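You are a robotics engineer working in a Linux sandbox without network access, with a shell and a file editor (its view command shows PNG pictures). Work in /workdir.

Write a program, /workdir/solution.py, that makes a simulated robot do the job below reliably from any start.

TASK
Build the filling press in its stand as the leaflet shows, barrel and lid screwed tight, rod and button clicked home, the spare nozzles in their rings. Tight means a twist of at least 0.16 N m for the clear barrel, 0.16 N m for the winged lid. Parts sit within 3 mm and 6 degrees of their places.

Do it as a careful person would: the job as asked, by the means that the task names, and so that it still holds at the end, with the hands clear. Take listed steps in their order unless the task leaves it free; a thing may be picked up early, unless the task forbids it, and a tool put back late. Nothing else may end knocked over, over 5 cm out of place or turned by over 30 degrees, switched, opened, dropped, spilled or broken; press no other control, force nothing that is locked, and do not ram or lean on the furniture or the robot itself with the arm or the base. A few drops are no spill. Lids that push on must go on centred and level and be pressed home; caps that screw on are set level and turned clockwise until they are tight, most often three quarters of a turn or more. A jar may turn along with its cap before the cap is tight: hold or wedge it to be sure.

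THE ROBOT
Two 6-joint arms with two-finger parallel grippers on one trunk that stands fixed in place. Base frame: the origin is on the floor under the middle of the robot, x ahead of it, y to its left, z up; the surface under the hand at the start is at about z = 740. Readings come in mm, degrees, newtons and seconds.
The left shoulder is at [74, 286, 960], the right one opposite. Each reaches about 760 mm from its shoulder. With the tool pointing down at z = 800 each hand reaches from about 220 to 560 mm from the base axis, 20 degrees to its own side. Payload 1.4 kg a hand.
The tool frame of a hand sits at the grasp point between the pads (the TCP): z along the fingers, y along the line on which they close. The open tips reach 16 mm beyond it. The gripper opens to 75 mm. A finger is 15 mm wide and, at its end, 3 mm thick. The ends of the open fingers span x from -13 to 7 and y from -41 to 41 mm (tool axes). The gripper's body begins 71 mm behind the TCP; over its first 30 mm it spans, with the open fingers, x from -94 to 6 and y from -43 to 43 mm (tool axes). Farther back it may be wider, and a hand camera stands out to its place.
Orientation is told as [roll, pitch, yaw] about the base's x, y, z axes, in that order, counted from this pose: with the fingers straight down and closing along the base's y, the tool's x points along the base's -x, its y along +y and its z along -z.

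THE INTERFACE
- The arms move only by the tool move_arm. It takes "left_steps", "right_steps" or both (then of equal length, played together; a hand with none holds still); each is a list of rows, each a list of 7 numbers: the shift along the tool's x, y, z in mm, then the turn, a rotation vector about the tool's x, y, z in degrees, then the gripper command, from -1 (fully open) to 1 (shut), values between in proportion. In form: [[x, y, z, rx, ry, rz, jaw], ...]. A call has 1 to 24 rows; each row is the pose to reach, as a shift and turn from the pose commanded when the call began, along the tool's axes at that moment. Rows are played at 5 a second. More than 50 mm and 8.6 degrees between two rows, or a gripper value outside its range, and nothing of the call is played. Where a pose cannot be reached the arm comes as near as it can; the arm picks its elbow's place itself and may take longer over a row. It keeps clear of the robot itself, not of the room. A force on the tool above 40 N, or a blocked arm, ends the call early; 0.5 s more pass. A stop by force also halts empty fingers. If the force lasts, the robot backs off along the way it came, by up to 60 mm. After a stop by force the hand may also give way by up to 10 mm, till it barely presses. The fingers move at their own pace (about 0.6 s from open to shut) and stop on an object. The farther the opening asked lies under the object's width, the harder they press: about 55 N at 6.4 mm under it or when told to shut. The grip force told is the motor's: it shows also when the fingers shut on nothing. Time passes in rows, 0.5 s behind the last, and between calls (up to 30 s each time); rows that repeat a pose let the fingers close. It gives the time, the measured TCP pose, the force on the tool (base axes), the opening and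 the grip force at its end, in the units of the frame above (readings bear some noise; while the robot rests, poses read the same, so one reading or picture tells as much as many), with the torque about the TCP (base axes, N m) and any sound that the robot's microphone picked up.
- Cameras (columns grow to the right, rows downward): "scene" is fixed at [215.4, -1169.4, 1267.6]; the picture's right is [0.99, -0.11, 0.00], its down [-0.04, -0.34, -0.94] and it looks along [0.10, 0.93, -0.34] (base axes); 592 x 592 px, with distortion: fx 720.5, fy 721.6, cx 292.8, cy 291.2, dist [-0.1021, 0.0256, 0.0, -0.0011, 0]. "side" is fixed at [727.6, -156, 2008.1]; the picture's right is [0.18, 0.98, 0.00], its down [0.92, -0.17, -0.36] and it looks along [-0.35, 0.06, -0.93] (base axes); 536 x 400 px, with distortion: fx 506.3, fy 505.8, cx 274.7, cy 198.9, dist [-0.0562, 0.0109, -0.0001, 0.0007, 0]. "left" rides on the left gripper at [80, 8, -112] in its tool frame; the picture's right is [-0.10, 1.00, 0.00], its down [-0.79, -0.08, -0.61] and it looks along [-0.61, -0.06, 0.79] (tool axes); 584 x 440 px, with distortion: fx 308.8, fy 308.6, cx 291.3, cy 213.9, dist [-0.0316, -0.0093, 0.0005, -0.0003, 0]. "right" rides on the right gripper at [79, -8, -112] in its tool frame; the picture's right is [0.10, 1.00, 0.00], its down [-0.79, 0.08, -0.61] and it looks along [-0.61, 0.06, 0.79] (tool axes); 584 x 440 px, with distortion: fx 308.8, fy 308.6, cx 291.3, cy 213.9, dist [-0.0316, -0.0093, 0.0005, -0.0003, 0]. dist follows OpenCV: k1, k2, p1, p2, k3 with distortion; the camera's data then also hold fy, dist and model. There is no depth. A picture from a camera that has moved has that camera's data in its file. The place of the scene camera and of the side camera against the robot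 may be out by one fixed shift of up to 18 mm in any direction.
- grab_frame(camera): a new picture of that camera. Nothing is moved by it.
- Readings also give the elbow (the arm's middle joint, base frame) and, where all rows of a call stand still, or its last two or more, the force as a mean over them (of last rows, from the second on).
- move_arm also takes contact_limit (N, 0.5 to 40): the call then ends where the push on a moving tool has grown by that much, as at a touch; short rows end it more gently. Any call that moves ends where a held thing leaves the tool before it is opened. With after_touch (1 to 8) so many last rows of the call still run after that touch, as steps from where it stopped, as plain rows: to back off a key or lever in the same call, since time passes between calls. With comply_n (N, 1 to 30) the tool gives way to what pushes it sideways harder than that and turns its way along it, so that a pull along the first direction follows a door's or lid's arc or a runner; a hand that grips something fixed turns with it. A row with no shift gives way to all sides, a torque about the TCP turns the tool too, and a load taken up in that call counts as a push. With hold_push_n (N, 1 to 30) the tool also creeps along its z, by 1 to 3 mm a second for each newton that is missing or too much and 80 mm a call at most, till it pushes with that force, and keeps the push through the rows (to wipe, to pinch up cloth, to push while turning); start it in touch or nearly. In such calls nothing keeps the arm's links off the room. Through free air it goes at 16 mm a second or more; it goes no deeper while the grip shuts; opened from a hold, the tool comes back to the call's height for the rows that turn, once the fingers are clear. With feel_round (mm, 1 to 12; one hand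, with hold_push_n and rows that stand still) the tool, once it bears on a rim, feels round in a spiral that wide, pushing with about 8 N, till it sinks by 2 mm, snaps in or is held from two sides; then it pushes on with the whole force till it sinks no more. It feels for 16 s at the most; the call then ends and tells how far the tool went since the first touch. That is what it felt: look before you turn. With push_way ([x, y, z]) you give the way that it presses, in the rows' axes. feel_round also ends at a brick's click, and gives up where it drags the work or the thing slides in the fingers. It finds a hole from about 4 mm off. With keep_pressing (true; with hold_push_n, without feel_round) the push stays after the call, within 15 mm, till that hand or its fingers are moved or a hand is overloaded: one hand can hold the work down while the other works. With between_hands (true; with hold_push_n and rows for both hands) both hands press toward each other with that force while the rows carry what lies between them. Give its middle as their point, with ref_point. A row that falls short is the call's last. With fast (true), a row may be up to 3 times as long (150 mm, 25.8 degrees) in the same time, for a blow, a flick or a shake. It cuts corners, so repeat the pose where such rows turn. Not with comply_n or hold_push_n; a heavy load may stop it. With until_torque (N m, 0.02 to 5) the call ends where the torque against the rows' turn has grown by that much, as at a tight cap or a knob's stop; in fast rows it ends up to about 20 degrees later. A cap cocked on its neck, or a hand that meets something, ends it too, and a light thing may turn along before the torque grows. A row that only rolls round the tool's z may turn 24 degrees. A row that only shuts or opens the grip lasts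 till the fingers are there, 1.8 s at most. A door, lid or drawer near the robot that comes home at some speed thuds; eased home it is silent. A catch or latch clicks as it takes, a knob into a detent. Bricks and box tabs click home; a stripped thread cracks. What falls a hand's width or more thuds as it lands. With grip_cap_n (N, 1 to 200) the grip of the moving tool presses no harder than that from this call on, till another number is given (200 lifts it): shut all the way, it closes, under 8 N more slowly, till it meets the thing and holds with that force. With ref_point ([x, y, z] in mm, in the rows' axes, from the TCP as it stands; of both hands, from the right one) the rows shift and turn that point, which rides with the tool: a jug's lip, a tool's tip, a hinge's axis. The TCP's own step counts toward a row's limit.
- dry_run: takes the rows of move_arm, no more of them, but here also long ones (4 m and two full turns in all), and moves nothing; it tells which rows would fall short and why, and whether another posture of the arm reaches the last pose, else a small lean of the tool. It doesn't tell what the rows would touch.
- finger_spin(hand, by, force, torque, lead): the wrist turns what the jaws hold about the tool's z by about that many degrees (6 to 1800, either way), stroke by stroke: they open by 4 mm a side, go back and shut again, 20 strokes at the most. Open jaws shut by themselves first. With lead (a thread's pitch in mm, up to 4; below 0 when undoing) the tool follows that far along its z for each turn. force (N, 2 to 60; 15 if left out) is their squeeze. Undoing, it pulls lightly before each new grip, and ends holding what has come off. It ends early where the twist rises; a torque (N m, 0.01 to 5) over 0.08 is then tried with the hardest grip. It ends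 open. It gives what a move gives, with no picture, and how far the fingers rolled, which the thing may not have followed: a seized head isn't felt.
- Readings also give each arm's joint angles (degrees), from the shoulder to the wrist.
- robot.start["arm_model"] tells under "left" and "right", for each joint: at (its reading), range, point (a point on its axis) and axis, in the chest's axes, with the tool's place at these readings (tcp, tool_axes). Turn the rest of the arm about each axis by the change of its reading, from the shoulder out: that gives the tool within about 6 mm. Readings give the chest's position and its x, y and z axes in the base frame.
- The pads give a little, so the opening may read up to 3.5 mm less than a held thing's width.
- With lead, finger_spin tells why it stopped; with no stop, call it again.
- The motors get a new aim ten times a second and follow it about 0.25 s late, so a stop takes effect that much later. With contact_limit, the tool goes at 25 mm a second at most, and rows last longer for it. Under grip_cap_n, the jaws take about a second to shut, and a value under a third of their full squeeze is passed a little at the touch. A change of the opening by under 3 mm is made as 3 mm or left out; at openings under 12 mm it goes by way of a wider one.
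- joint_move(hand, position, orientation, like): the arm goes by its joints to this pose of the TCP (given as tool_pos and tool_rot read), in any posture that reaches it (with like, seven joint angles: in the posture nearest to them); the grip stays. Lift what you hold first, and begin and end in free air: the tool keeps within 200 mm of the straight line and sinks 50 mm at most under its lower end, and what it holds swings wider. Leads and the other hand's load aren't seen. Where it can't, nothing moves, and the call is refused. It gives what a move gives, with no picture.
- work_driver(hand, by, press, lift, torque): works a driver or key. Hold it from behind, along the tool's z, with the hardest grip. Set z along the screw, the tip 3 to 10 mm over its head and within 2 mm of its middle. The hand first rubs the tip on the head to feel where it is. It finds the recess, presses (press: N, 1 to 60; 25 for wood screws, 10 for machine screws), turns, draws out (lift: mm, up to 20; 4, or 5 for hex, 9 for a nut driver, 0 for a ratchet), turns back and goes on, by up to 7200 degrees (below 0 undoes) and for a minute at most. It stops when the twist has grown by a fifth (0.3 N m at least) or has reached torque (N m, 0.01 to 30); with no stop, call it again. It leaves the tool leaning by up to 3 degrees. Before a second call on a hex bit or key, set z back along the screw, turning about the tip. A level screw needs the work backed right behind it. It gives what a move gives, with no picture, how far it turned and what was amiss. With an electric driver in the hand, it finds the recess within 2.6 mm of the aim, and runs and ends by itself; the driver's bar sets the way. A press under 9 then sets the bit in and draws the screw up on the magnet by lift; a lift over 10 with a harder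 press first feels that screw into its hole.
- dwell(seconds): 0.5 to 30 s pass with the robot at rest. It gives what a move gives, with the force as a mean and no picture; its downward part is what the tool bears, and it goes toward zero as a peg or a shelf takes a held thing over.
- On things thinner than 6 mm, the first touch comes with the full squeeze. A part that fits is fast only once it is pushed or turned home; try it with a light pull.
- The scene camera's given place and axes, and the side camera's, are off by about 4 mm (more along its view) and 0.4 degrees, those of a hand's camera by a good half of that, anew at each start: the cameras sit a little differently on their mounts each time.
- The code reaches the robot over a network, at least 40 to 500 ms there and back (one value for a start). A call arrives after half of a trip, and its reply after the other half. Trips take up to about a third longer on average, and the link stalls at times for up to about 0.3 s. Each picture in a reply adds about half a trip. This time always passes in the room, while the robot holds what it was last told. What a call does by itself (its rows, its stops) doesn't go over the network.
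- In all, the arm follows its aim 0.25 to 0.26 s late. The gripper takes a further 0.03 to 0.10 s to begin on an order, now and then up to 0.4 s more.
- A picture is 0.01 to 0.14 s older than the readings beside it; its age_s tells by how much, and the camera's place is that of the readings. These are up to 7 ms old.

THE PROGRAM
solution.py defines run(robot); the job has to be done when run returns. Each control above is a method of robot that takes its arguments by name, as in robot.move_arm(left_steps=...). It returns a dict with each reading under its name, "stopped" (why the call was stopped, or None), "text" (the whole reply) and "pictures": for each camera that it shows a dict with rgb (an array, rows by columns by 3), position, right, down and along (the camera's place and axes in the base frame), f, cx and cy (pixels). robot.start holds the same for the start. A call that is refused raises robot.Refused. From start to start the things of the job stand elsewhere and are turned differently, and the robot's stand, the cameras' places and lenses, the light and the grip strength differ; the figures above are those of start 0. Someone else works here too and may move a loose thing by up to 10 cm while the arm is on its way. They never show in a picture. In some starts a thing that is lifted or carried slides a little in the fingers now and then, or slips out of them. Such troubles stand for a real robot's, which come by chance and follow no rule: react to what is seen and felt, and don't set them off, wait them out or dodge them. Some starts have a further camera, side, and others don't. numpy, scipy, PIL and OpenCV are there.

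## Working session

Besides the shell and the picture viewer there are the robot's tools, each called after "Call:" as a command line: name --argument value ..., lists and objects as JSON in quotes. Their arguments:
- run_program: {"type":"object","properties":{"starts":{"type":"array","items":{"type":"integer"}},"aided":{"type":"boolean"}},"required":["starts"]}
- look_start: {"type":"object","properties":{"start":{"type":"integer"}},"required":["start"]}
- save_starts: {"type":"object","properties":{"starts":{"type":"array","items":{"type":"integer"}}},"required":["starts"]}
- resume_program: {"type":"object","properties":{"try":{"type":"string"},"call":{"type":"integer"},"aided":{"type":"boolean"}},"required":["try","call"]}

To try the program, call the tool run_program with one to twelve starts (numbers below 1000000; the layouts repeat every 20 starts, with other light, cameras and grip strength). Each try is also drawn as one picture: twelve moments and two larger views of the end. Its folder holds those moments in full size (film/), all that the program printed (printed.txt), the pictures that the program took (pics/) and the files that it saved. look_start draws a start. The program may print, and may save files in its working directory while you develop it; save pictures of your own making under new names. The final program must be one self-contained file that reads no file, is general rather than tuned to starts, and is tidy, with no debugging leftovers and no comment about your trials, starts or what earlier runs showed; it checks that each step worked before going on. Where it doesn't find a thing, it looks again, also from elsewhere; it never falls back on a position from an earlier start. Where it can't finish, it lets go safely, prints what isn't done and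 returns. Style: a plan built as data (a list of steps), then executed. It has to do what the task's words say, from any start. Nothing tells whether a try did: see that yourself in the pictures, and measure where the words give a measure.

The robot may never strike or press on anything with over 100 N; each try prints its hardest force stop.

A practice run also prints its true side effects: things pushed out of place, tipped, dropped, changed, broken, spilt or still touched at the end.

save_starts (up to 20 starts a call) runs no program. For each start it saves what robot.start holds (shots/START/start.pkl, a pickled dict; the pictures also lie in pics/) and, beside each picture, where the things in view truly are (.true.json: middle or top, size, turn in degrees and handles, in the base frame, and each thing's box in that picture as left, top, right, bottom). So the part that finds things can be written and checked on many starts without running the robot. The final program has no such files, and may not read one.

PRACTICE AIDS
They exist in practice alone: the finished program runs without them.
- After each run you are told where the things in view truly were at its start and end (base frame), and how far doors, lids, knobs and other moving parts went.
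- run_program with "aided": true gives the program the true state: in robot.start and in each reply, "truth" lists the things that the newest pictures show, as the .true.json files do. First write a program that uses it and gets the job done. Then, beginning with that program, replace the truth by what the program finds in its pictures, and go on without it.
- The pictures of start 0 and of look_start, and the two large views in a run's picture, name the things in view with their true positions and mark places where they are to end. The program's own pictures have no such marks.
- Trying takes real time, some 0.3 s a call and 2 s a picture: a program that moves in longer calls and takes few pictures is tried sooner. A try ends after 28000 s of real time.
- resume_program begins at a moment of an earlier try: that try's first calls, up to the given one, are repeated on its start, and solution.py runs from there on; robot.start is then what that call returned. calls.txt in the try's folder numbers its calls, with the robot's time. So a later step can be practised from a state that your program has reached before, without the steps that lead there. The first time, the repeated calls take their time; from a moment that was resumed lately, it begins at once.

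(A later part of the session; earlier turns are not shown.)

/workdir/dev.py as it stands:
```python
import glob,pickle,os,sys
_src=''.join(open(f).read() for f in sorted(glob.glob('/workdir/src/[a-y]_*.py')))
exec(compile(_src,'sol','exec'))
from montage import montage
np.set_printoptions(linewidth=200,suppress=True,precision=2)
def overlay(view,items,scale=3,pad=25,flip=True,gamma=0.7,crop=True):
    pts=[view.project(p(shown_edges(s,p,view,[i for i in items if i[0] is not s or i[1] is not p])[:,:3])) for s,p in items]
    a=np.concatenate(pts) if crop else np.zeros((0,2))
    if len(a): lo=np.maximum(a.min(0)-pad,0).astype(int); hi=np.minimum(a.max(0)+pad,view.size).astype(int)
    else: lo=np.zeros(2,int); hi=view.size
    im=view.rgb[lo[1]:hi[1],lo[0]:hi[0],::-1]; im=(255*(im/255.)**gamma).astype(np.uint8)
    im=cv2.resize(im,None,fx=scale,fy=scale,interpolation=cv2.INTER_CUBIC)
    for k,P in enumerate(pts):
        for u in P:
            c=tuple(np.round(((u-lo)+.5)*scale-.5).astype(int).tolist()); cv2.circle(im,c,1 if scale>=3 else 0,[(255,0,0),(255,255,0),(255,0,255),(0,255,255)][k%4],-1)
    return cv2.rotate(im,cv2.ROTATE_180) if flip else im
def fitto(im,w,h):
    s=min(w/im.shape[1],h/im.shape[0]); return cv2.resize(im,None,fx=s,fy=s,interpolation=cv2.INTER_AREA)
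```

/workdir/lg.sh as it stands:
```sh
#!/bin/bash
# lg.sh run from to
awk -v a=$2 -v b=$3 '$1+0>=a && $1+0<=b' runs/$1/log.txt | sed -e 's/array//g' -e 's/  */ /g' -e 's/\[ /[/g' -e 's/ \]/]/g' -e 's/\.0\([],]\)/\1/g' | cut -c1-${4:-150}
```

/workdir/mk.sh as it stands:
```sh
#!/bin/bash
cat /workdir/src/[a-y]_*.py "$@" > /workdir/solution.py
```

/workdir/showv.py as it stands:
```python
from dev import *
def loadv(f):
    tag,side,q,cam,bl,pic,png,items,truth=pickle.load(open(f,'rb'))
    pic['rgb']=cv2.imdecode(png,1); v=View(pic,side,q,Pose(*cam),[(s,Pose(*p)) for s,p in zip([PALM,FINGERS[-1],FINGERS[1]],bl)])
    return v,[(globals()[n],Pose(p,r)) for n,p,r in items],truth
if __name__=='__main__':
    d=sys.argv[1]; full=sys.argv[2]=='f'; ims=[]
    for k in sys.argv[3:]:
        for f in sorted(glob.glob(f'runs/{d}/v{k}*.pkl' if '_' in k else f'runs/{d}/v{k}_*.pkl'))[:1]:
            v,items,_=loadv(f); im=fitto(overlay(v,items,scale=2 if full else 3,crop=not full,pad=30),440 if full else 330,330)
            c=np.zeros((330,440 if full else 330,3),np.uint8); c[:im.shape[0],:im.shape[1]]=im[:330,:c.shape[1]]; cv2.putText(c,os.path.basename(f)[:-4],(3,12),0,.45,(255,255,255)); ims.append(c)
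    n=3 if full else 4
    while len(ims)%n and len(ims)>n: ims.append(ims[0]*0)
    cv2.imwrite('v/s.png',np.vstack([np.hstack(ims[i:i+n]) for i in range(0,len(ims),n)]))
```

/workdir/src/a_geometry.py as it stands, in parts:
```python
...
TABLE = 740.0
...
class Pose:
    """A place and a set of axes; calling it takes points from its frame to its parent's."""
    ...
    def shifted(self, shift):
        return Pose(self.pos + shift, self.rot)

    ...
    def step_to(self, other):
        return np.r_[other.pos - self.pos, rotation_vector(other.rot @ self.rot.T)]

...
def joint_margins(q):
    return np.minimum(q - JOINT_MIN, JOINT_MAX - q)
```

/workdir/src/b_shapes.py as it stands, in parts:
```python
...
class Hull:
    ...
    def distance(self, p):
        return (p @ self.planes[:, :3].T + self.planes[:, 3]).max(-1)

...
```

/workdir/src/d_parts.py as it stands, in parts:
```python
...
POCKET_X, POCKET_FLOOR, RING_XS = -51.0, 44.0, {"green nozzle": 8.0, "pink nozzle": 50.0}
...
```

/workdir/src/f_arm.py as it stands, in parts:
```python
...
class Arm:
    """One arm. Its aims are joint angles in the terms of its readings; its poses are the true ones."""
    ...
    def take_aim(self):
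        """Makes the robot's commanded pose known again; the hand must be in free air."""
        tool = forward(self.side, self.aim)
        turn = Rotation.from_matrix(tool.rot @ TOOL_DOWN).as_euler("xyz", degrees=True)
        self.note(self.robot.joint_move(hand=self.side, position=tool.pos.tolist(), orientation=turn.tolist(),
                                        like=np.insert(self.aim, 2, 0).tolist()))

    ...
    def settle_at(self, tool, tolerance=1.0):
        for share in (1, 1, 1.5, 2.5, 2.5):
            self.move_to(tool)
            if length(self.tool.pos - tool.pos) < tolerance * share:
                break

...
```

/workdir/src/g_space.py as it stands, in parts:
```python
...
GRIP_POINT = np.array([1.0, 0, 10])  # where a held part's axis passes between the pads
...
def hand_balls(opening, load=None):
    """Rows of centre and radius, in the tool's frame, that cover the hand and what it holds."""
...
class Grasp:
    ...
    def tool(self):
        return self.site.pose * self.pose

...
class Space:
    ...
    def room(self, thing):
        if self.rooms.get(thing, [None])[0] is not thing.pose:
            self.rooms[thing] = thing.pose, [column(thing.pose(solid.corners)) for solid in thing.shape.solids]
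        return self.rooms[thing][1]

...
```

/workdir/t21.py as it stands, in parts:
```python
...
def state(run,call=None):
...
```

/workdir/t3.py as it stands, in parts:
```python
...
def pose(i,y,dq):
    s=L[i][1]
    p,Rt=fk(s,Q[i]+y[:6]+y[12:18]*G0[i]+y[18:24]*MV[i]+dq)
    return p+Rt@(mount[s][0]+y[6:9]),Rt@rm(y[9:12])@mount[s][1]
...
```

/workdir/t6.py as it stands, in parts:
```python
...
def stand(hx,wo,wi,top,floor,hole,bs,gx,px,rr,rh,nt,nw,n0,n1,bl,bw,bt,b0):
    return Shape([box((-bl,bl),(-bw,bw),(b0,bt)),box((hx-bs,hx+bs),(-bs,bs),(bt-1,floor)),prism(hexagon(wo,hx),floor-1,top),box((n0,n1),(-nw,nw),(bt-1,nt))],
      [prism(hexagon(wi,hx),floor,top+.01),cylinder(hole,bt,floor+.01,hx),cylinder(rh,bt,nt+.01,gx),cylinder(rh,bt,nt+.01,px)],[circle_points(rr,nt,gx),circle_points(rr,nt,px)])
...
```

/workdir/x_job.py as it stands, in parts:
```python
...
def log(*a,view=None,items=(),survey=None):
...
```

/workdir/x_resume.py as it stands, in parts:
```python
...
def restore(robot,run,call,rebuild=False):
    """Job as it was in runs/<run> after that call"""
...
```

```bash
cd /workdir && ./lg.sh 046_start31 645 790 170; echo; ./lg.sh 046_start64 300 390 170
```

```text
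647 turned 105 left 390 [0.3 0.18 0.28]
650 stroke left 52 16.5
653 measure lid 0.91 316 [2.19 -0.06 0.2 0.07 0.27 0.25]
657 glance 10 80
657 measure stand 0.85 740 [-1.49 -0.52 1.34 0.04 0.33 -0.52]
657 refined 0.7 423 [0.36 -0.55 -0.01]
663 grip [-0.39 -1.52 0.44] [-1.58 -2.12 2.15] 0.0
663 TROUBLE the fingers missed the lid
670 stroke left 52 16.5
673 measure lid 0.91 314 [4.24 2.94 0.29 0.05 0.25 0.86]
677 glance 10 80
677 measure stand 0.84 744 [-0.04 -0.05 1.03 0.15 0.4 0.02]
677 refined 0.55 425 [-0.06 1.44 0.91]
683 grip [-0.69 -0.27 -0.63] [0.46 -1.28 0.93] 0.0
683 TROUBLE the fingers missed the lid
690 stroke left 45 16.5
693 measure lid 0.86 315 [4.29 3.96 -0.69 0.02 0.25 0.63]
697 glance 0 120
697 measure stand 0.85 933 [0.52 0.27 2.42 0.03 0.19 0.07]
697 refined 0.45 420 [-0.78 1.52 -0.]
700 grip [-0.93 -0.37 -0.65] [-0.3 -1.28 1.22] 0.0
700 TROUBLE the fingers missed the lid
707 stroke left 45 16.5
710 measure lid 0.88 316 [3.12 2.51 -0. 0.04 0.23 1.11]
714 glance 0 120
714 measure stand 0.86 1077 [0.94 -0.11 1.67 0.04 0.19 0.54]
714 refined 0.61 432 [-0.27 0.92 0.19]
718 grip [-0.38 -0.68 -0.34] [-1.21 -1.27 -1.32] 20.5
721 turned 105 left 288 [0.14 0.24 0.16]
724 stroke left 45 3.5
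728 measure lid 0.8 302 [2.72 1.43 -0.45 0.03 0.16 -0.34]
732 glance 0 120
732 measure stand 0.85 1062 [-0.05 -0. 1.71 0.06 0.22 -0.13]
732 refined 0.53 418 [-0.29 -0.04 -0.48]
735 grip [-0.26 -0.01 0.49] [-0.16 -0.31 0.07] 47.0
738 turned 110 left 177 [0.25 0.16 0.31]
741 stroke left 52 16.5
745 measure lid 0.87 315 [2.33 0.35 -0.28 0.02 0.29 0.76]
749 glance 10 80
749 measure stand 0.84 748 [-0.92 0.14 1.32 -0.01 0.31 -0.53]
749 refined 0.7 419 [0.03 -0.62 -0.51]
754 grip [-0.42 -0.11 0.78] [-0.51 -0.11 0.38] 19.1
757 turned 108 left 70 [0.23 0.29 0.23]
760 stroke left 37 3.5
763 measure lid 0.69 308 [3.52 0.79 -0.56 0.02 0.15 1.05]
767 glance 0 40
767 measure stand 0.74 745 [1.9 0.98 0.42 -0.02 0.29 0.06]
767 refined 0.65 442 [-0.15 -0.27 -0.28]
773 off [-1.9 0.09 -5.41 0.2 0.46 -0.11] [-0.04 0.12 -0.23] [-0.07 0.31 -0.58 0.31 0.04 0.1]
773 TROUBLE the fingers did not get round the lid
777 stroke left 52 3.5
780 measure lid 0.83 295 [1.65 -0.32 -0.11 -0.01 0.23 0.55]
784 glance 0 120
784 measure stand 0.84 1089 [-0.61 -0.14 1.24 -0.05 0.17 0.77]
784 refined 0.64 415 [-0.02 -0.66 -0.37]
789 grip [-0.02 0.57 -1.5] [0.48 0.56 -1.4] 47.9

301 in hand 0.8 358 [0.56 0.89 1.21 -0.02 0.99 -0.27]
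303 put down [-1.87 -1.31 1.11 -0.47 0.42 -0.12]
305 take barrel left tilt 45 70 False [440.09 25.7 760.55] to goal
310 measure barrel 0.56 372 [3.04 -2.86 0.42 0.06 -0.1 -0.55]
316 off [-0.42 -1.39 5.86 0.06 -0.14 -0.1] [1.35 0.13 -2.22] [-0.26 1.08 0.56 -1.11 -0.32 -0.25]
316 TROUBLE the fingers did not get round the barrel
320 take barrel left tilt 45 70 False [443.13 22.85 760.55] to goal
323 measure barrel 0.63 372 [0.37 -0.07 -0.56 0.02 -0.04 -0.37]
329 off [-0.32 -0.98 6.67 0.14 -0.13 -0.06] [1.36 -0.01 -2.39] [-0.21 1.18 0.54 -1.28 -0.36 -0.3]
329 TROUBLE the fingers did not get round the barrel
333 take barrel right tilt -45 70 False [443.49 22.77 760.55] ('relay', ([475., -150., 740.]), np.True_)
338 measure barrel 0.75 372 [-2.12 3.08 -0.07 -0.19 0.29 0.31]
342 grip [0.18 0.21 -0.18] [0.09 1.3 0.61] 39.6
345 slid? 0.7 0.77 [-2.72 -0.92 -0.86 -0.12 0.15 0.03]
345 in hand 0.77 372 [0.89 0.74 0.55 -0.01 0.23 -0.03]
346 >> stopped in row 24 (right hand): the held thing left the tool; the commanded pose is now the measured one
346 TROUBLE the right arm did not get there: stopped in row 24 (right hand): the held thing left the tool; the commanded pose is now the measured one
370 locate barrel 6
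370 find barrel [0.89 0.64 0.57] (([487.93, -135.57, 790.]), 0) ([502, -139, 790], [740, 840], 108, 0)
370 take barrel left tilt 45 70 False [487.93 -135.57 740.] to goal
375 measure barrel 0.72 257 [0.51 0.58 0.75 -0.23 -0.02 -5.98]
385 off [-5.58 -1.06 -4.31 0.24 0.15 -0.59] [0.61 0.97 -0.32] [-0.54 0.61 -1.55 0.96 0.14 0.33]
385 TROUBLE the fingers did not get round the barrel
389 take barrel left tilt 45 70 False [488.44 -134.99 740.] to goal
```

```bash
cd /workdir && ./lg.sh 046_start27 315 335 170; echo; ./lg.sh 046_start27 515 560 170; echo; ./lg.sh 046_start27 905 935 170; echo ; ./lg.sh 046_start30 270 305 170; echo;  ./lg.sh 046_start25 640 665 170; echo;  ./lg.sh 046_start28 105 135 170
```

```text
332 locate stand 6
332 find stand [0.83 0.36 0.3] (([545.26, -37.11, 763.5]), 0) ([540, -41, 765], [740, 790], 82, 0)
332 TROUBLE the stand was not seen where it had been

516 risen? 0.78 265 0.34 187
519 in hand 0.7 349 [-0.99 -0. -1.42 -0.1 -0.1 0.17]
521 put down [-4.8 -0.33 -1.3 -0.12 0.67 0.15]
523 truth ([523, -192, 826], [776, 876], -150, 180)
523 ===== screw_tight barrel
523 take barrel right tilt -70 30 True [519.78 -200.41 840.] ('relay', ([442.92, 28.32, 760.55]), np.False_)
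526 measure barrel 0.32 216 [1.4 0.45 1.16 -0.05 -0.04 -6.]
526 measure barrel 0.78 204 [-7.93 -6.38 -4.04 -0.17 0.46 -17.99]
526 take barrel right tilt -70 30 True [511.85 -206.79 840.] ('relay', ([442.92, 28.32, 760.55]), np.False_)
529 measure barrel 0.3 215 [-0.15 -0.26 1.4 -0.09 -0.07 -5.99]
529 measure barrel 0.77 206 [-4.76 2.84 -3.84 0.03 0.51 12.01]
534 grip [-0.53 -0.16 0.19] [-2.01 1.06 -0.6] 0.3
534 TROUBLE the fingers missed the barrel
558 locate barrel 6
558 find barrel [0.69 0.47 0.47] (([522.28, -200.65, 790.]), 1) ([519, -194, 790], [740, 840], -149, 180)
558 take barrel right tilt 22 70 False [522.28 -200.65 740.] to goal

905 touch at [-0.3 1.7 8.1] lean [0.1 0.1] yaw 0.0 F [0.6 0. -2.]
906 down at [-0.5 1.6 8.3] lean [-0.1 0.] yaw 0.0 F [-0. -0.1 -3.1]
908 turned 50 left 670 [0.13 0.16]
911 stroke right 30 70
915 measure stand 0.58 568 [0.29 -0.94 -0.19 0.06 0.51 0.22]
922 off [-2.15 -0.37 -4.79 -0.18 0.39 -0.05] [-0.45 -0.59 0.23] [-0.09 0.71 -1.89 1.09 -0.14 -0.24]
922 TROUBLE the fingers did not get round the barrel
926 stroke right 30 70
929 measure stand 0.57 629 [-1.16 1.67 -0.39 -0.08 0.42 0.38]
935 grip [0.6 0.15 0.79] [1.08 -1.46 -0.31] 40.3

270 turned 135 left 270 [0.11 0.09 0.12]
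273 stroke left 22 70
277 measure stand 0.58 452 [4.98 -1.71 1.71 0.15 0.15 1.42]
288 grip [-0.41 1.15 4.13] [7.48 -4.28 4.6] 9.2
288 TROUBLE the fingers missed the barrel
295 stroke left 22 70
298 measure stand 0.63 624 [-1.3 3.71 -0.85 0.1 -0.11 -0.83]
303 grip [0.32 0.53 -0.53] [0.82 0.53 1.04] 40.1

640 stroke left 52 3.5
644 measure lid 0.83 282 [1.78 0.57 0.68 0.08 0.17 8.62]
644 measure stand 0.8 397 [0.96 0.38 0.67 -0.04 0.1 -0.68]
654 off [-6.75 4.88 -5.32 -0.22 -0.33 -0.06] [-2.65 0.93 -1.13] [-0.05 3.09 -6.37 4. -0.05 0.15]
654 TROUBLE the fingers did not get round the lid
658 stroke left 45 3.5
661 measure lid 0.81 292 [0.15 1.44 0.96 0.02 0.17 1.34]
665 glance 0 120
665 measure stand 0.85 1104 [-3.56 -0.58 2.21 -0.07 0.13 0.46]
665 refined 0.52 410 [0.45 0.59 0.82]

107 grip [0.14 -0.81 0.11] [-0.45 -1. -0.09] 26.1
110 in hand 0.91 148 [1.36 0.35 -0.36 0.07 -0.14 -0.21]
114 in hand 0.81 144 [0.61 0.37 2.48 -0.05 -0.97 0.14]
114 measure stand 0.54 237 [0.45 -0.24 5.25 -0.35 0.12 -0.69]
114 measure stand 0.52 240 [1.16 -1.98 2.9 0.01 -0. -0.17]
133 locate stand 6
133 find stand [0.82 0.39 0.38] (([362.9 , -170.57, 763.5]), 0) ([367, -160, 765], [740, 790], -75, 0)
133 TROUBLE the stand was not seen where it had been
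```

```bash
cd /workdir && python3 showv.py 046_start30 f 277_measure 298_measure && cp v/s.png v/a.png && python3 showv.py 046_start27 f 915_measure 526_measure && cp v/s.png v/b.png && python3 showv.py 046_start28 f 114_measure && cp v/s.png v/c.png && python3 showv.py 046_start31 f 673_measure_lid && python3 -c "
import cv2,numpy as np
a,b,c,d=[cv2.imread('v/%s.png'%k) for k in 'abcs']
cv2.imwrite('v/s.png',np.vstack([np.hstack([a,c]),np.hstack([b,d])]))"
```

```text
(no output)
```

View /workdir/v/s.png

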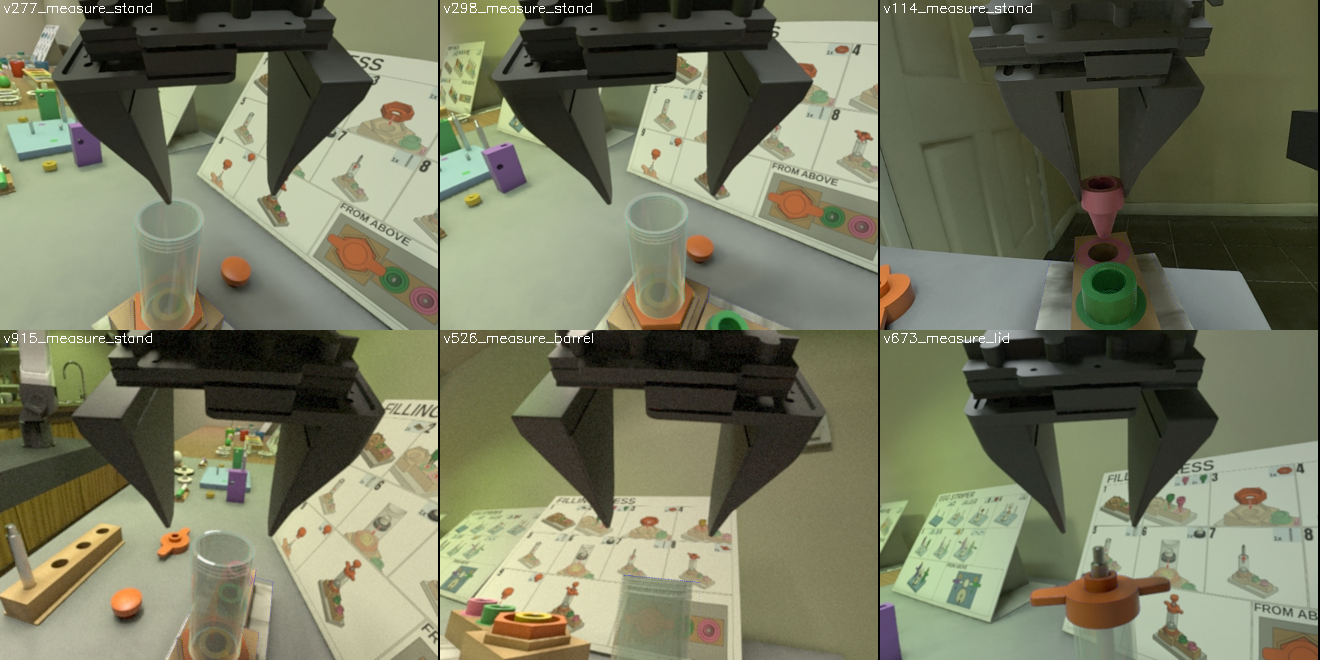

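```bash
cd /workdir && cat > t39.py <<'EOF'
from showv import *
ims=[]
for d,k in [a.split(':') for a in sys.argv[1:]]:
    f=sorted(glob.glob(f'runs/{d}/v{k}*.pkl'))[0]; v,items,_=loadv(f); im=fitto(overlay(v,items,scale=3,pad=25),440,520)
    c=np.zeros((520,440,3),np.uint8); c[:im.shape[0],:im.shape[1]]=im[:520,:440]; ims.append(c)
cv2.imwrite('v/s.png',np.hstack(ims))
EOF
python3 t39.py 046_start30:277_measure 046_start27:915_measure 046_start28:114_measure
```

```text
(no output)
```

View /workdir/v/s.png

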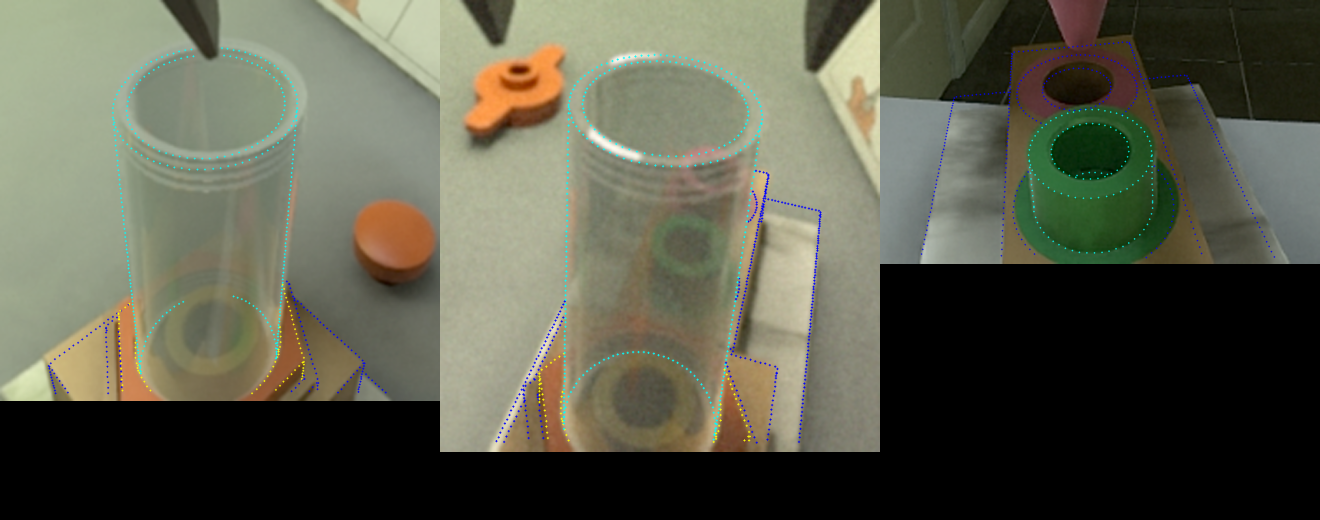

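```bash
cd /workdir && cat > t40.py <<'EOF'
from t21 import *
from showv import loadv
for run,call in (('046_start30',277),('046_start30',298),('046_start27',915),('046_start25',644),('046_start64',375)):
    j=state(run,call); v,items,_=loadv(sorted(glob.glob(f'runs/{run}/v{call}_measure*'))[0]); a=j.arms[v.side]
    t=j.calibration.tool(v.side,v.q); aim=j.calibration.tool(v.side,a.aim)
    print(run,call,'aim',a.aim,'q-aim',v.q-a.aim,'tool-aim',aim.step_to(t)[:3],'stand',j.stand.pose([POCKET_X,0,0]),'tool',t(GRIP_POINT), 'margins',joint_margins(a.aim))
EOF
python3 t40.py; grep -n -E "^(27[0-9]|28[0-9]) " runs/046_start30/calls.txt | cut -c1-200 | head -20
```

```text
046_start30 277 aim [ 28.01  62.04  24.13  86.33 111.01  82.96] q-aim [ 0.02  0.7  -1.89 -7.4  -0.03 -0.17] tool-aim [ 31.68 -16.8    6.12] stand [518.54  87.33 737.  ] tool [551.47  69.87 909.43] margins [144.99  55.96   2.13   1.67  66.99  35.04]
046_start30 298 aim [ 27.8   55.85  36.27  75.11 109.34  68.29] q-aim [ 0.   -0.39 -0.11 -0.03  0.11  0.14] tool-aim [ 0.92 -0.2   3.88] stand [522.26  85.51 737.  ] tool [523.26  85.28 907.03] margins [145.2   62.15  14.27  12.89  68.66  49.71]
046_start27 915 aim [ 19.84  57.73  33.02  78.79  62.45 -68.32] q-aim [ 0.11 -1.21  2.13 -1.11  0.2   0.04] tool-aim [-1.49 -0.08  0.73] stand [536.95 -87.67 737.  ] tool [535.5  -87.77 907.63] margins [153.16  60.27  11.02   9.21  60.45  49.68]
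046_start25 644 aim [ 37.54  61.1   29.94  62.92 134.44  61.32] q-aim [-0.15 -2.52  3.51 -1.64 -0.23 -0.3 ] tool-aim [-1.56  2.46  6.33] stand [570.81  35.89 737.  ] tool [569.29  38.29 934.52] margins [135.46  56.9    7.94  25.08  43.56  56.68]
046_start64 375 aim [46.87 49.12 66.59 14.63 94.1   4.74] q-aim [ 0.36 -0.7   1.7  -0.64 -0.12 -0.29] tool-aim [-5.82  0.47 -2.73] stand [653.93  82.91 737.  ] tool [ 482.04 -135.11  865.01] margins [126.13  68.88  44.59  73.37  83.9  113.26]
270:270 505.3 s move_arm
271:271 506.3 s move_arm
272:272 507.8 s move_arm
273:273 510.0 s move_arm
274:274 514.1 s move_arm
275:275 517.8 s move_arm
276:276 519.1 s dwell
277:277 519.4 s grab_frame
278:278 522.2 s move_arm
279:279 523.6 s move_arm
280:280 525.3 s move_arm
281:281 527.0 s move_arm
282:282 529.0 s move_arm
283:283 531.1 s move_arm
284:284 532.7 s move_arm
285:285 534.0 s move_arm
286:286 535.2 s move_arm
287:287 536.5 s move_arm
288:288 539.2 s move_arm
289:289 540.5 s move_arm
```

```bash
cd /workdir && cat > t41.py <<'EOF'
from t21 import *
for run,call,side in (('046_start64',316,'left'),('046_start25',654,'left'),('046_start64',385,'left'),('046_start27',922,'right')):
    j=state(run,call); a=j.arms[side]; t=j.calibration.tool(side,a.aim); B=hand_balls(a.opening)
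    print(run,call,'aim',a.aim,'margins',joint_margins(a.aim),'tool',t.pos,t.axis)
    for th in j.things.values():
        if th.pose:
            P=t(B[:,:3]); d=np.min([h.distance(P) for h in j.space.room(th)],0)-B[:,3]
            if d.min()<25: print('   ',th.name,round(d.min(),1),B[d.argmin()])
    print('   table',(t(B[:,:3])[:,2]-B[:,3]).min()-TABLE,'leaflets',[round((h.distance(t(B[:,:3]))-B[:,3]).min()) for h in j.space.leaflets])
EOF
python3 t41.py; python3 showv.py 046_start64 f 310_measure 323_measure 375_measure; sed -n 1,200p src/a_geometry.py | sed -n 95,193p
```

```text
046_start64 316 aim [ 65.71  62.85  79.11  41.9  134.47 -78.76] margins [107.29  55.15  57.11  46.1   43.53  39.24] tool [369.94 -19.9  762.42] [ 0.59  0.39 -0.71]
    barrel 6.7 [-3.5 32.2 13.5  1.8]
   table 4.70280927622548 leaflets [287]
046_start25 654 aim [ 37.78  73.53  14.54  75.34 136.98  73.37] margins [135.22  44.47  -7.46  12.66  41.02  44.63] tool [559.03  37.98 890.32] [ 0.6   0.51 -0.62]
    lid 0.3 [  5.5 -36.4  13.5   1.8]
    barrel 4.0 [  1.  -36.4  13.5   1.8]
    rod 18.0 [  1.  -36.4  13.5   1.8]
   table 128.68687797459245 leaflets [192]
046_start64 385 aim [45.54 53.04 71.66  5.62 88.97 -0.06] margins [127.46  64.96  49.66  82.38  86.97 117.94] tool [ 484.88 -129.25  823.48] [ 0.49 -0.51 -0.71]
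    barrel 9.1 [-17.  -34.4  -8.    4. ]
   table 68.0968945305101 leaflets [219]
046_start27 922 aim [ 19.54  57.29  43.55  69.7   62.06 -68.95] margins [153.46  60.71  21.55  18.3   60.06  49.05] tool [538.72 -93.05 873.63] [-0.01  0.5  -0.87]
    barrel 8.9 [-12.   36.9 -22.    6.5]
   table 116.96577698751412 leaflets [135]
    def axis(self):
        return self.rot[:, 2]

    @property
    def yaw(self):
        return bearing(self.rot[:, 0])

    def shifted(self, shift):
        return Pose(self.pos + shift, self.rot)

    def moved(self, step):
        """Shifted by step[:3] and turned about its own origin by step[3:], in the parent's axes."""
        return Pose(self.pos + step[:3], rotation(step[3:]) @ self.rot)

    def step_to(self, other):
        return np.r_[other.pos - self.pos, rotation_vector(other.rot @ self.rot.T)]

    def turned_about(self, point, rot):
        return Pose(point + rot @ (self.pos - point), rot @ self.rot)


# ---------------------------------------------------------------- the arm

SIDES = {"left": 1, "right": -1}
TOOL_DOWN = np.diag([-1.0, 1.0, -1.0])
JOINT_MIN = np.array([-148, -88, 22, -88, 2, -118.0])
JOINT_MAX = np.array([173, 118, 175, 88, 178, 118.0])
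JOINT_STIFFNESS = np.array([80, 80, 80, 10.5, 10.5, 10.5]) * np.pi / 180  # N m per degree
SHOULDER_OUT, UPPER_ARM, FOREARM, FOREARM_OFFSET, WRIST = 20.0, 264.0, 245.0, 60.0, 74.0
TCP_FROM_WRIST = np.array([44.2, 0, 166.3])
LINK_MASSES = np.array([1.2, 1.0, 0.45, 0.9])


def arm_base(side):
    return np.array([60.0, 300.0 * SIDES[side], 960.0])


def read_pose(reply, side):
    turn = Rotation.from_euler("xyz", reply[f"{side}_tool_rot"], degrees=True).as_matrix()
    return Pose(reply[f"{side}_tool_pos"], turn @ TOOL_DOWN)


def tool_axes(heading, tilt):
    """Fingers closing level, tilted from straight down toward the heading, the camera behind them."""
    return turn_z(heading) @ turn_y(-tilt) @ TOOL_DOWN


def arm_chain(side, q):
    """The tool's pose, and a point and the direction of each joint's axis."""
    s = SIDES[side]
    rot = turn_z(-s * q[0])
    points, axes = [arm_base(side), arm_base(side) + rot[:, 0] * SHOULDER_OUT], [-s * Z]
    for angle, link in zip(q[1:4], ([0, 0, UPPER_ARM], [-FOREARM_OFFSET, 0, FOREARM], [0, 0, WRIST])):
        rot = rot @ turn_y(angle)
        axes.append(rot[:, 1])
        points.append(points[-1] + rot @ link)
    axes.append(-s * rot[:, 0])
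    rot = rot @ turn_x(-s * (q[4] - 90)) @ turn_z(-s * q[5])
    axes.append(-s * rot[:, 2])
    points.append(points[-1])
    return Pose(points[-1] + rot @ TCP_FROM_WRIST, rot), np.array(points), np.array(axes)


def forward(side, q):
    return arm_chain(side, q)[0]


def inverse(side, tool):
    """The joint angles for a tool pose, or for a stack of them; beyond reach the elbow comes out straight."""
    s = SIDES[side]
    wx, wy, wz = np.moveaxis(tool.pos - tool.rot @ TCP_FROM_WRIST - arm_base(side), -1, 0)
    swing = np.arctan2(wy, wx)
    (xx, xy, xz), (yx, yy, yz), (_, _, zz) = np.moveaxis(tool.rot, (-2, -1), (0, 1))
    cos, sin = np.cos(swing), np.sin(swing)
    pitch = np.arctan2(cos * xz + sin * yz, zz) % (2 * np.pi)
    out = np.hypot(wx, wy) - SHOULDER_OUT - WRIST * np.sin(pitch)
    up = wz - WRIST * np.cos(pitch)
    fore = np.hypot(FOREARM, FOREARM_OFFSET)
    bend = np.arccos(np.clip((out ** 2 + up ** 2 - UPPER_ARM ** 2 - fore ** 2) / (2 * UPPER_ARM * fore), -1, 1))
    shoulder = np.arctan2(out, up) - np.arctan2(fore * np.sin(bend), UPPER_ARM + fore * np.cos(bend))
    elbow = bend + np.arctan2(FOREARM_OFFSET, FOREARM)
    sideways = np.arcsin(np.clip(sin * xz - cos * yz, -1, 1))
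    roll = np.arctan2(cos * yx - sin * xx, cos * yy - sin * xy)
    return np.degrees(np.stack([-s * swing, shoulder, elbow, pitch - shoulder - elbow, np.pi / 2 - s * sideways, -s * roll], -1))


def weight_torques(side, q):
    """What the arm's own weight loads each joint with."""
    tool, points, axes = arm_chain(side, q)
    centres = np.r_[(points[1:4] + points[2:5]) / 2, [points[4] + tool.axis * 50]]
    carried = np.arange(6)[:, None] <= [1, 2, 3, 5]
    arms = ((centres - points[:, None]) * (LINK_MASSES * carried)[..., None]).sum(1)
    return (np.cross(arms, -9.81e-3 * Z) * axes).sum(1)


def joint_margins(q):
    return np.minimum(q - JOINT_MIN, JOINT_MAX - q)
```

View /workdir/v/s.png

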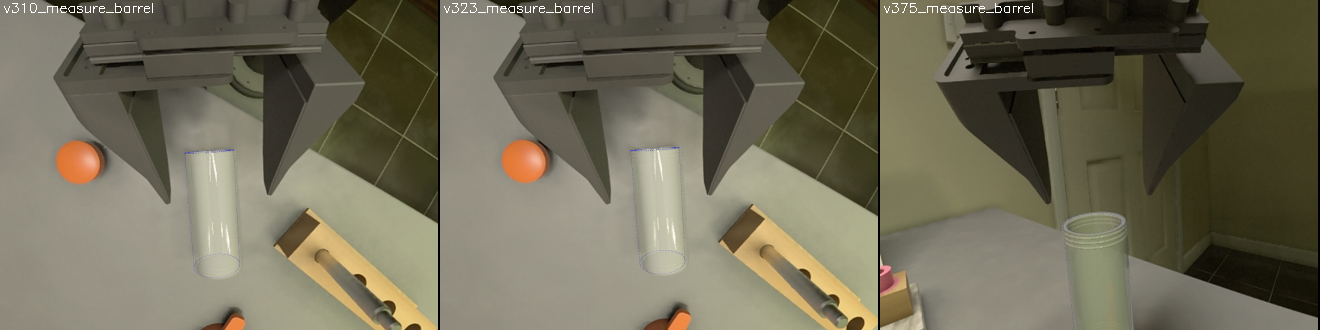

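```bash
cd /workdir && cat > x_e1.py <<'EOF'
def run(robot):
    j=restore(robot,'046_start64',375)
    a=j.arms['left']; t=j.things['barrel']
    mt=Arm.move_to
    def m(self,tool,pace=12.0):
        mt(self,tool,pace); print('  miss',tool.step_to(self.tool)[:3],'aim-q',self.aim-self.q,'F',self.reply['left_ft_force'])
    Arm.move_to=m
    tool=Pose(a.tool.pos,j.calibration.tool('left',a.aim).rot); tool=j.calibration.tool('left',a.aim).shifted(-Z*50)
    for up in (20,0,20,0,40,0):
        print('up',up); a.settle_at(tool.shifted(Z*up),1.3 if up==0 else 3)
EOF
./mk.sh x_job.py x_resume.py x_e1.py
```

```text
(no output)
```

Call:
resume_program --try "046_start64" --call 375 --aided true

```text
start 64: the program ran to its end; ended at 713 s after 29 calls; force stops 0; side effects: none; picture: runs/047_start64/film.png
truly, at the start (base frame, mm): press stand middle [667.0, 38.0, 765.0], turned -95.0 degrees; nozzle ring middle [768.0, -90.0, 747.0], turned 1.0 degrees; pink nozzle middle [521.0, 156.0, 759.0], turned -27.0 degrees; yellow nozzle middle [387.0, 374.0, 759.0], turned 121.0 degrees; green nozzle middle [401.0, -45.0, 759.0], turned -145.0 degrees; piston middle [583.0, 167.0, 751.0], turned -17.0 degrees; clear barrel middle [552.0, -180.0, 760.0], turned 178.0 degrees; plunger rod middle [406.0, 92.0, 798.0], turned -103.0 degrees; winged lid middle [545.0, 68.0, 751.0], turned 1.0 degrees; thumb button middle [429.0, -120.0, 752.0], turned -150.0 degrees; drying block middle [421.0, 156.0, 756.0], turned -103.0 degrees; green felt pen middle [497.0, 464.0, 758.0], turned -90.0 degrees; pen rest middle [497.0, 459.0, 749.0], turned -90.0 degrees; crank handle middle [397.0, 510.0, 756.0], turned -90.0 degrees
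truly, at the end (base frame, mm): press stand middle [667.0, 38.0, 765.0], turned -95.0 degrees; nozzle ring middle [670.0, 78.0, 791.0], turned 85.0 degrees; pink nozzle middle [662.0, -24.0, 779.0], turned -67.0 degrees; yellow nozzle middle [670.0, 78.0, 782.0], turned -65.0 degrees; green nozzle middle [665.0, 19.0, 779.0], turned -111.0 degrees; piston middle [583.0, 167.0, 751.0], turned -17.0 degrees; clear barrel middle [502.0, -139.0, 790.0], turned 108.0 degrees; plunger rod middle [406.0, 92.0, 798.0], turned -103.0 degrees; winged lid middle [545.0, 68.0, 751.0], turned 1.0 degrees; thumb button middle [429.0, -120.0, 752.0], turned -150.0 degrees; drying block middle [421.0, 156.0, 756.0], turned -103.0 degrees
.83 -0.16  0.44] F [-1.5, 1.3, 0.3]
  miss [-5.82 -0.56 -5.18] aim-q [-0.57  0.52 -1.6   0.82 -0.09  0.41] F [-2.9, 2.8, 0.6]
  miss [-5.72 -0.56 -5.28] aim-q [-0.56  0.56 -1.58  0.83 -0.12  0.42] F [-1.4, 3.3, 0.3]
  miss [-5.79 -0.88 -4.11] aim-q [-0.59  0.6  -1.57  0.8  -0.15  0.4 ] F [-0.4, 0.5, -0.4]
up 0
  miss [-6.35  0.15 -5.06] aim-q [-0.52  0.81 -1.38  0.8  -0.01  0.39] F [-1.3, 1.2, 0.9]
  miss [-5.43 -0.08 -4.82] aim-q [-0.48  0.77 -2.04  1.41  0.17  0.36] F [-3.1, 3.9, 0.3]
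  miss [-5.43 -0.18 -4.72] aim-q [-0.49  0.76 -2.    1.37  0.08  0.36] F [-1.8, 2.8, -0.1]
  miss [-5.43 -0.18 -4.72] aim-q [-0.49  0.76 -2.    1.37  0.07  0.36] F [-2.3, 3.2, 0.4]
  miss [-5.42 -0.27 -4.62] aim-q [-0.52  0.75 -1.95  1.33 -0.03  0.28] F [-2.1, 1.7, 0.2]
up 20
  miss [-4.72 -0.52 -4.05] aim-q [-0.42 -0.24 -1.57  0.95  0.1   0.3 ] F [0.3, 0.3, -0.4]
  miss [-4.21 -0.41 -5.07] aim-q [-0.43  0.56 -1.69  1.25  0.14  0.2 ] F [-4.6, 3.7, 0.2]
  miss [-4.78 -0.92 -4.4 ] aim-q [-0.5   0.58 -1.82  1.36 -0.11  0.03] F [1.5, -2.2, 0.7]
  miss [-4.4  -0.52 -5.09] aim-q [-0.46  0.64 -1.89  1.48 -0.14  0.04] F [1.8, -1.1, 0.8]
up 0
  miss [-5.53 -0.08 -4.52] aim-q [-0.48  0.81 -1.62  0.97 -0.03  0.29] F [-3.0, 2.9, 1.3]
  miss [-5.22 -0.29 -4.75] aim-q [-0.5   0.76 -2.07  1.53  0.11  0.43] F [-2.1, 2.8, 0.7]
  miss [-5.31 -0.48 -4.65] aim-q [-0.52  0.75 -2.02  1.5  -0.03  0.41] F [-1.5, 0.8, 0.3]
  miss [-5.31 -0.48 -4.65] aim-q [-0.52  0.75 -2.02  1.5  -0.06  0.41] F [-0.8, 0.5, 0.1]
  miss [-5.31 -0.48 -4.75] aim-q [-0.52  0.74 -2.03  1.52 -0.06  0.41] F [-0.2, 0.5, 1.2]
up 40
  miss [-4.89 -0.45 -5.17] aim-q [-0.44 -0.21 -1.86  1.21  0.12  0.45] F [0.5, -0.9, -0.5]
  miss [-5.95 -1.11 -5.95] aim-q [-0.65  0.67 -2.01  1.35 -0.01  0.31] F [-6.6, 7.0, -1.0]
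  miss [-6.47 -0.99 -6.3 ] aim-q [-0.64  0.63 -1.9   1.1  -0.29  0.25] F [-6.9, 8.3, 0.1]
  miss [-5.49 -0.22 -6.22] aim-q [-0.52  0.68 -2.03  1.27 -0.19  0.25] F [-2.3, 2.2, 0.2]
  miss [-5.41 -0.01 -6.  ] aim-q [-0.5   0.64 -1.86  1.04 -0.16  0.28] F [-1.9, 1.0, -0.8]
up 0
  miss [-6.17  0.45 -6.05] aim-q [-0.5   0.74 -1.47  0.97 -0.08  0.17] F [-0.8, 0.5, 0.7]
  miss [-5.25 -0.16 -4.18] aim-q [-0.47  0.67 -1.58  0.84 -0.01  0.03] F [-3.5, 2.4, -0.3]
  miss [-5.25 -0.16 -4.18] aim-q [-0.47  0.67 -1.58  0.84  0.02  0.05] F [-1.7, 3.2, 0.5]
  miss [-5.25 -0.26 -4.08] aim-q [-0.48  0.66 -1.54  0.81  0.01  0.05] F [-2.3, 2.2, -0.3]
  miss [-5.25 -0.26 -4.08] aim-q [-0.48  0.66 -1.54  0.81  0.    0.04] F [-2.3, 2.5, 0.2]
```

```bash
cd /workdir && cat > x_e1.py <<'EOF'
def run(robot):
    j=restore(robot,'046_start27',915)
    a=j.arms['right']
    mt=Arm.move_to
    def m(self,tool,pace=12.0):
        mt(self,tool,pace); print(tool.step_to(self.tool)[:3].round(1),(self.aim-self.q).round(1))
    Arm.move_to=m
    tool=j.calibration.tool('right',a.aim).shifted(-Z*40)
    for up in (20,0,40):
        print('up',up); a.settle_at(tool.shifted(Z*up),1.3 if up==0 else 3)
    a.take_aim(); print('aim taken')
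    for up in (20,0,40):
        print('up',up); a.settle_at(tool.shifted(Z*up),1.3 if up==0 else 3)
EOF
./mk.sh x_job.py x_resume.py x_e1.py; grep -c ">>" runs/046_start27/log.txt runs/046_start31/log.txt; grep ">>" runs/046_start27/log.txt runs/046_start31/log.txt | cut -c1-200 | head -20
```

```text
runs/046_start27/log.txt:5
runs/046_start31/log.txt:3
runs/046_start27/log.txt:170    >> every row is in reach
runs/046_start27/log.txt:858    >> every row is in reach
runs/046_start27/log.txt:863    >> every row is in reach
runs/046_start27/log.txt:1092    >> heard: snap
runs/046_start27/log.txt:1255    >> heard: snap
runs/046_start31/log.txt:522    >> every row is in reach
runs/046_start31/log.txt:554    >> heard: snap
runs/046_start31/log.txt:861    >> heard: snap
```

Call:
resume_program --try "046_start27" --call 915 --aided true

```text
start 27: the program ran to its end; ended at 1539 s after 10 calls; force stops 0; side effects: none; picture: runs/048_start27/film.png
truly, at the start (base frame, mm): press stand middle [540.0, -41.0, 765.0], turned 82.0 degrees; nozzle ring middle [530.0, 126.0, 747.0], turned -179.0 degrees; pink nozzle middle [500.0, 228.0, 759.0], turned -43.0 degrees; yellow nozzle middle [251.0, -53.0, 759.0], turned 158.0 degrees; green nozzle middle [421.0, 137.0, 759.0], turned 19.0 degrees; piston middle [431.0, -222.0, 751.0], turned 18.0 degrees; clear barrel middle [306.0, -106.0, 761.0], turned -174.0 degrees; plunger rod middle [315.0, -29.0, 798.0], turned -96.0 degrees; winged lid middle [511.0, -209.0, 751.0], turned -91.0 degrees; thumb button middle [425.0, -17.0, 752.0], turned 64.0 degrees; crank handle middle [297.0, 410.0, 756.0], turned -90.0 degrees; rubber chuck middle [297.0, 475.0, 750.0], turned -90.0 degrees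; drying block middle [321.0, 37.0, 756.0], turned -96.0 degrees; small wheel middle [377.0, 475.0, 754.0], turned -90.0 degrees; drive wheel middle [352.0, 570.0, 753.0], turned -90.0 degrees; white boiled egg middle [302.0, 655.0, 773.0], turned -90.0 degrees
truly, at the end (base frame, mm): press stand middle [540.0, -41.0, 765.0], turned 80.0 degrees; nozzle ring middle [533.0, -81.0, 791.0], turned 139.0 degrees; pink nozzle middle [550.0, 18.0, 779.0], turned -160.0 degrees; yellow nozzle middle [534.0, -81.0, 782.0], turned 98.0 degrees; green nozzle middle [543.0, -22.0, 779.0], turned 11.0 degrees; piston middle [431.0, -222.0, 751.0], turned 18.0 degrees; clear barrel middle [533.0, -81.0, 843.0], turned -86.0 degrees; plunger rod middle [315.0, -29.0, 798.0], turned -96.0 degrees; winged lid middle [442.0, 129.0, 751.0], turned -105.0 degrees; thumb button middle [425.0, -17.0, 752.0], turned 64.0 degrees; leaflet middle [748.0, 0.0, 873.0], turned -80.0 degrees; crank handle middle [297.0, 410.0, 756.0], turned -90.0 degrees; rubber chuck middle [297.0, 475.0, 750.0], turned -90.0 degrees; small wheel middle [377.0, 475.0, 754.0], turned -90.0 degrees; green felt pen middle [397.0, 364.0, 758.0], turned -90.0 degrees; drive wheel middle [352.0, 570.0, 753.0], turned -90.0 degrees
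up 20
[-1.5 -1.  -1.8] [-0.   0.2 -1.3  0.7 -0.2 -0.1]
up 0
[-2.4 -0.5 -2.1] [ 0.   0.9 -1.2  0.6  0.1  0. ]
[-1.6  0.  -1.2] [-0.1  0.8 -1.4  0.7  0.1  0. ]
[-1.6  0.  -1.2] [-0.1  0.8 -1.4  0.7  0.  -0.1]
[-1.6  0.  -1.2] [-0.1  0.8 -1.4  0.7  0.  -0.1]
up 40
[ 0. -0. -2.] [-0.   0.6 -1.1  0.8  0.  -0.1]
aim taken
up 20
[-0.7 -0.4 -1.1] [ 0.  -0.6  0.4 -0.4  0.1  0.2]
up 0
[0.1 0.  0.7] [ 0.  -0.6  0.7 -0.5  0.1  0.1]
up 40
[ 0.2  0.4 -0.2] [-0.  -0.1  0.7 -0.4  0.  -0. ]
```

```bash
cd /workdir && cat > t42.py <<'EOF'
import glob,re,collections,os,sys,numpy as np
np.set_printoptions(precision=2,suppress=True,linewidth=200)
lo=int(sys.argv[1]); D=collections.defaultdict(list)
for f in glob.glob('runs/*_start*/log.txt'):
    if int(f[5:8])<lo or os.path.exists(f[:-7]+'origin'): continue
    for l in open(f):
        m=re.match(r'\d+\s+(check|measure) ([a-z ]+?) (0\.\d+|1\.0) (\d+) \[(.*)\]',l)
        if m: D[m[1],m[2].split()[-1]].append((float(m[3]),int(m[4]),*[float(x) for x in m[5].split()]))
for k in sorted(D):
    A=np.array(D[k]); print(k,len(A),'match',np.percentile(A[:,0],[0,5,25,50]),'n<.55',(A[:,0]<.55).sum(),'count min',A[:,1].min(),'|xy|',np.percentile(np.hypot(A[:,2],A[:,3]),[50,95]),'z',np.percentile(A[:,4],[5,50,95]))
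EOF
python3 t42.py 43; grep -h -E "check" runs/04[3-6]*/log.txt | awk '{for(i=3;i<=NF;i++) if($i ~ /^0\./){ if($i<0.58) print; break}}' | cut -c1-120
```

```text
('check', 'barrel') 17 match [0.63 0.69 0.72 0.75] n<.55 0 count min 239.0 |xy| [0.61 1.17] z [-0.18  0.8   1.77]
('check', 'button') 14 match [0.72 0.76 0.82 0.85] n<.55 0 count min 127.0 |xy| [0.94 1.68] z [-1.35 -0.43  0.22]
('check', 'lid') 15 match [0.71 0.74 0.8  0.8 ] n<.55 0 count min 288.0 |xy| [2.27 3.32] z [-0.9   0.73  1.37]
('check', 'nozzle') 48 match [0.77 0.8  0.84 0.86] n<.55 0 count min 110.0 |xy| [0.68 1.21] z [-0.32  0.29  1.23]
('check', 'piston') 17 match [0.   0.46 0.6  0.65] n<.55 1 count min 0.0 |xy| [0.64 1.09] z [-0.68  0.33  0.74]
('check', 'ring') 16 match [0.83 0.85 0.89 0.91] n<.55 0 count min 285.0 |xy| [0.45 0.79] z [-0.67 -0.05  0.37]
('check', 'rod') 14 match [0.63 0.63 0.67 0.78] n<.55 0 count min 136.0 |xy| [0.44 0.79] z [-1.08 -0.6   0.63]
('measure', 'barrel') 107 match [0.3  0.34 0.45 0.49] n<.55 56 count min 204.0 |xy| [1.94 8.36] z [-1.65  0.25  2.67]
('measure', 'button') 20 match [0.74 0.74 0.84 0.86] n<.55 0 count min 123.0 |xy| [2.6  5.22] z [-5.97 -2.73  1.65]
('measure', 'lid') 126 match [0.13 0.77 0.8  0.84] n<.55 2 count min 272.0 |xy| [1.66 4.64] z [-2.06  0.31  1.85]
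('measure', 'nozzle') 60 match [0.01 0.22 0.83 0.88] n<.55 4 count min 127.0 |xy| [1.67 3.93] z [-1.49  0.88  2.67]
('measure', 'piston') 16 match [0.77 0.79 0.84 0.88] n<.55 0 count min 253.0 |xy| [1.49 4.  ] z [-2.22  0.12  1.4 ]
('measure', 'ring') 26 match [0.17 0.36 0.92 0.94] n<.55 2 count min 256.0 |xy| [2.42 5.37] z [-2.52 -0.74  1.48]
('measure', 'rod') 16 match [0.48 0.49 0.76 0.81] n<.55 2 count min 115.0 |xy| [2.52 4.92] z [-0.59  0.19  1.13]
('measure', 'stand') 526 match [0.52 0.64 0.76 0.81] n<.55 2 count min 194.0 |xy| [1.12 3.09] z [-0.67  1.41  3.28]
421   check piston 0.57 282 [-0.64  0.64  0.11  0.65 -0.32  4.53]
522   check piston 0.0 0 [0. 0. 0. 0. 0. 0.]
1063   check piston 0.57 266 [-0.12  0.4   0.35  0.46 -0.2  -0.39]
```

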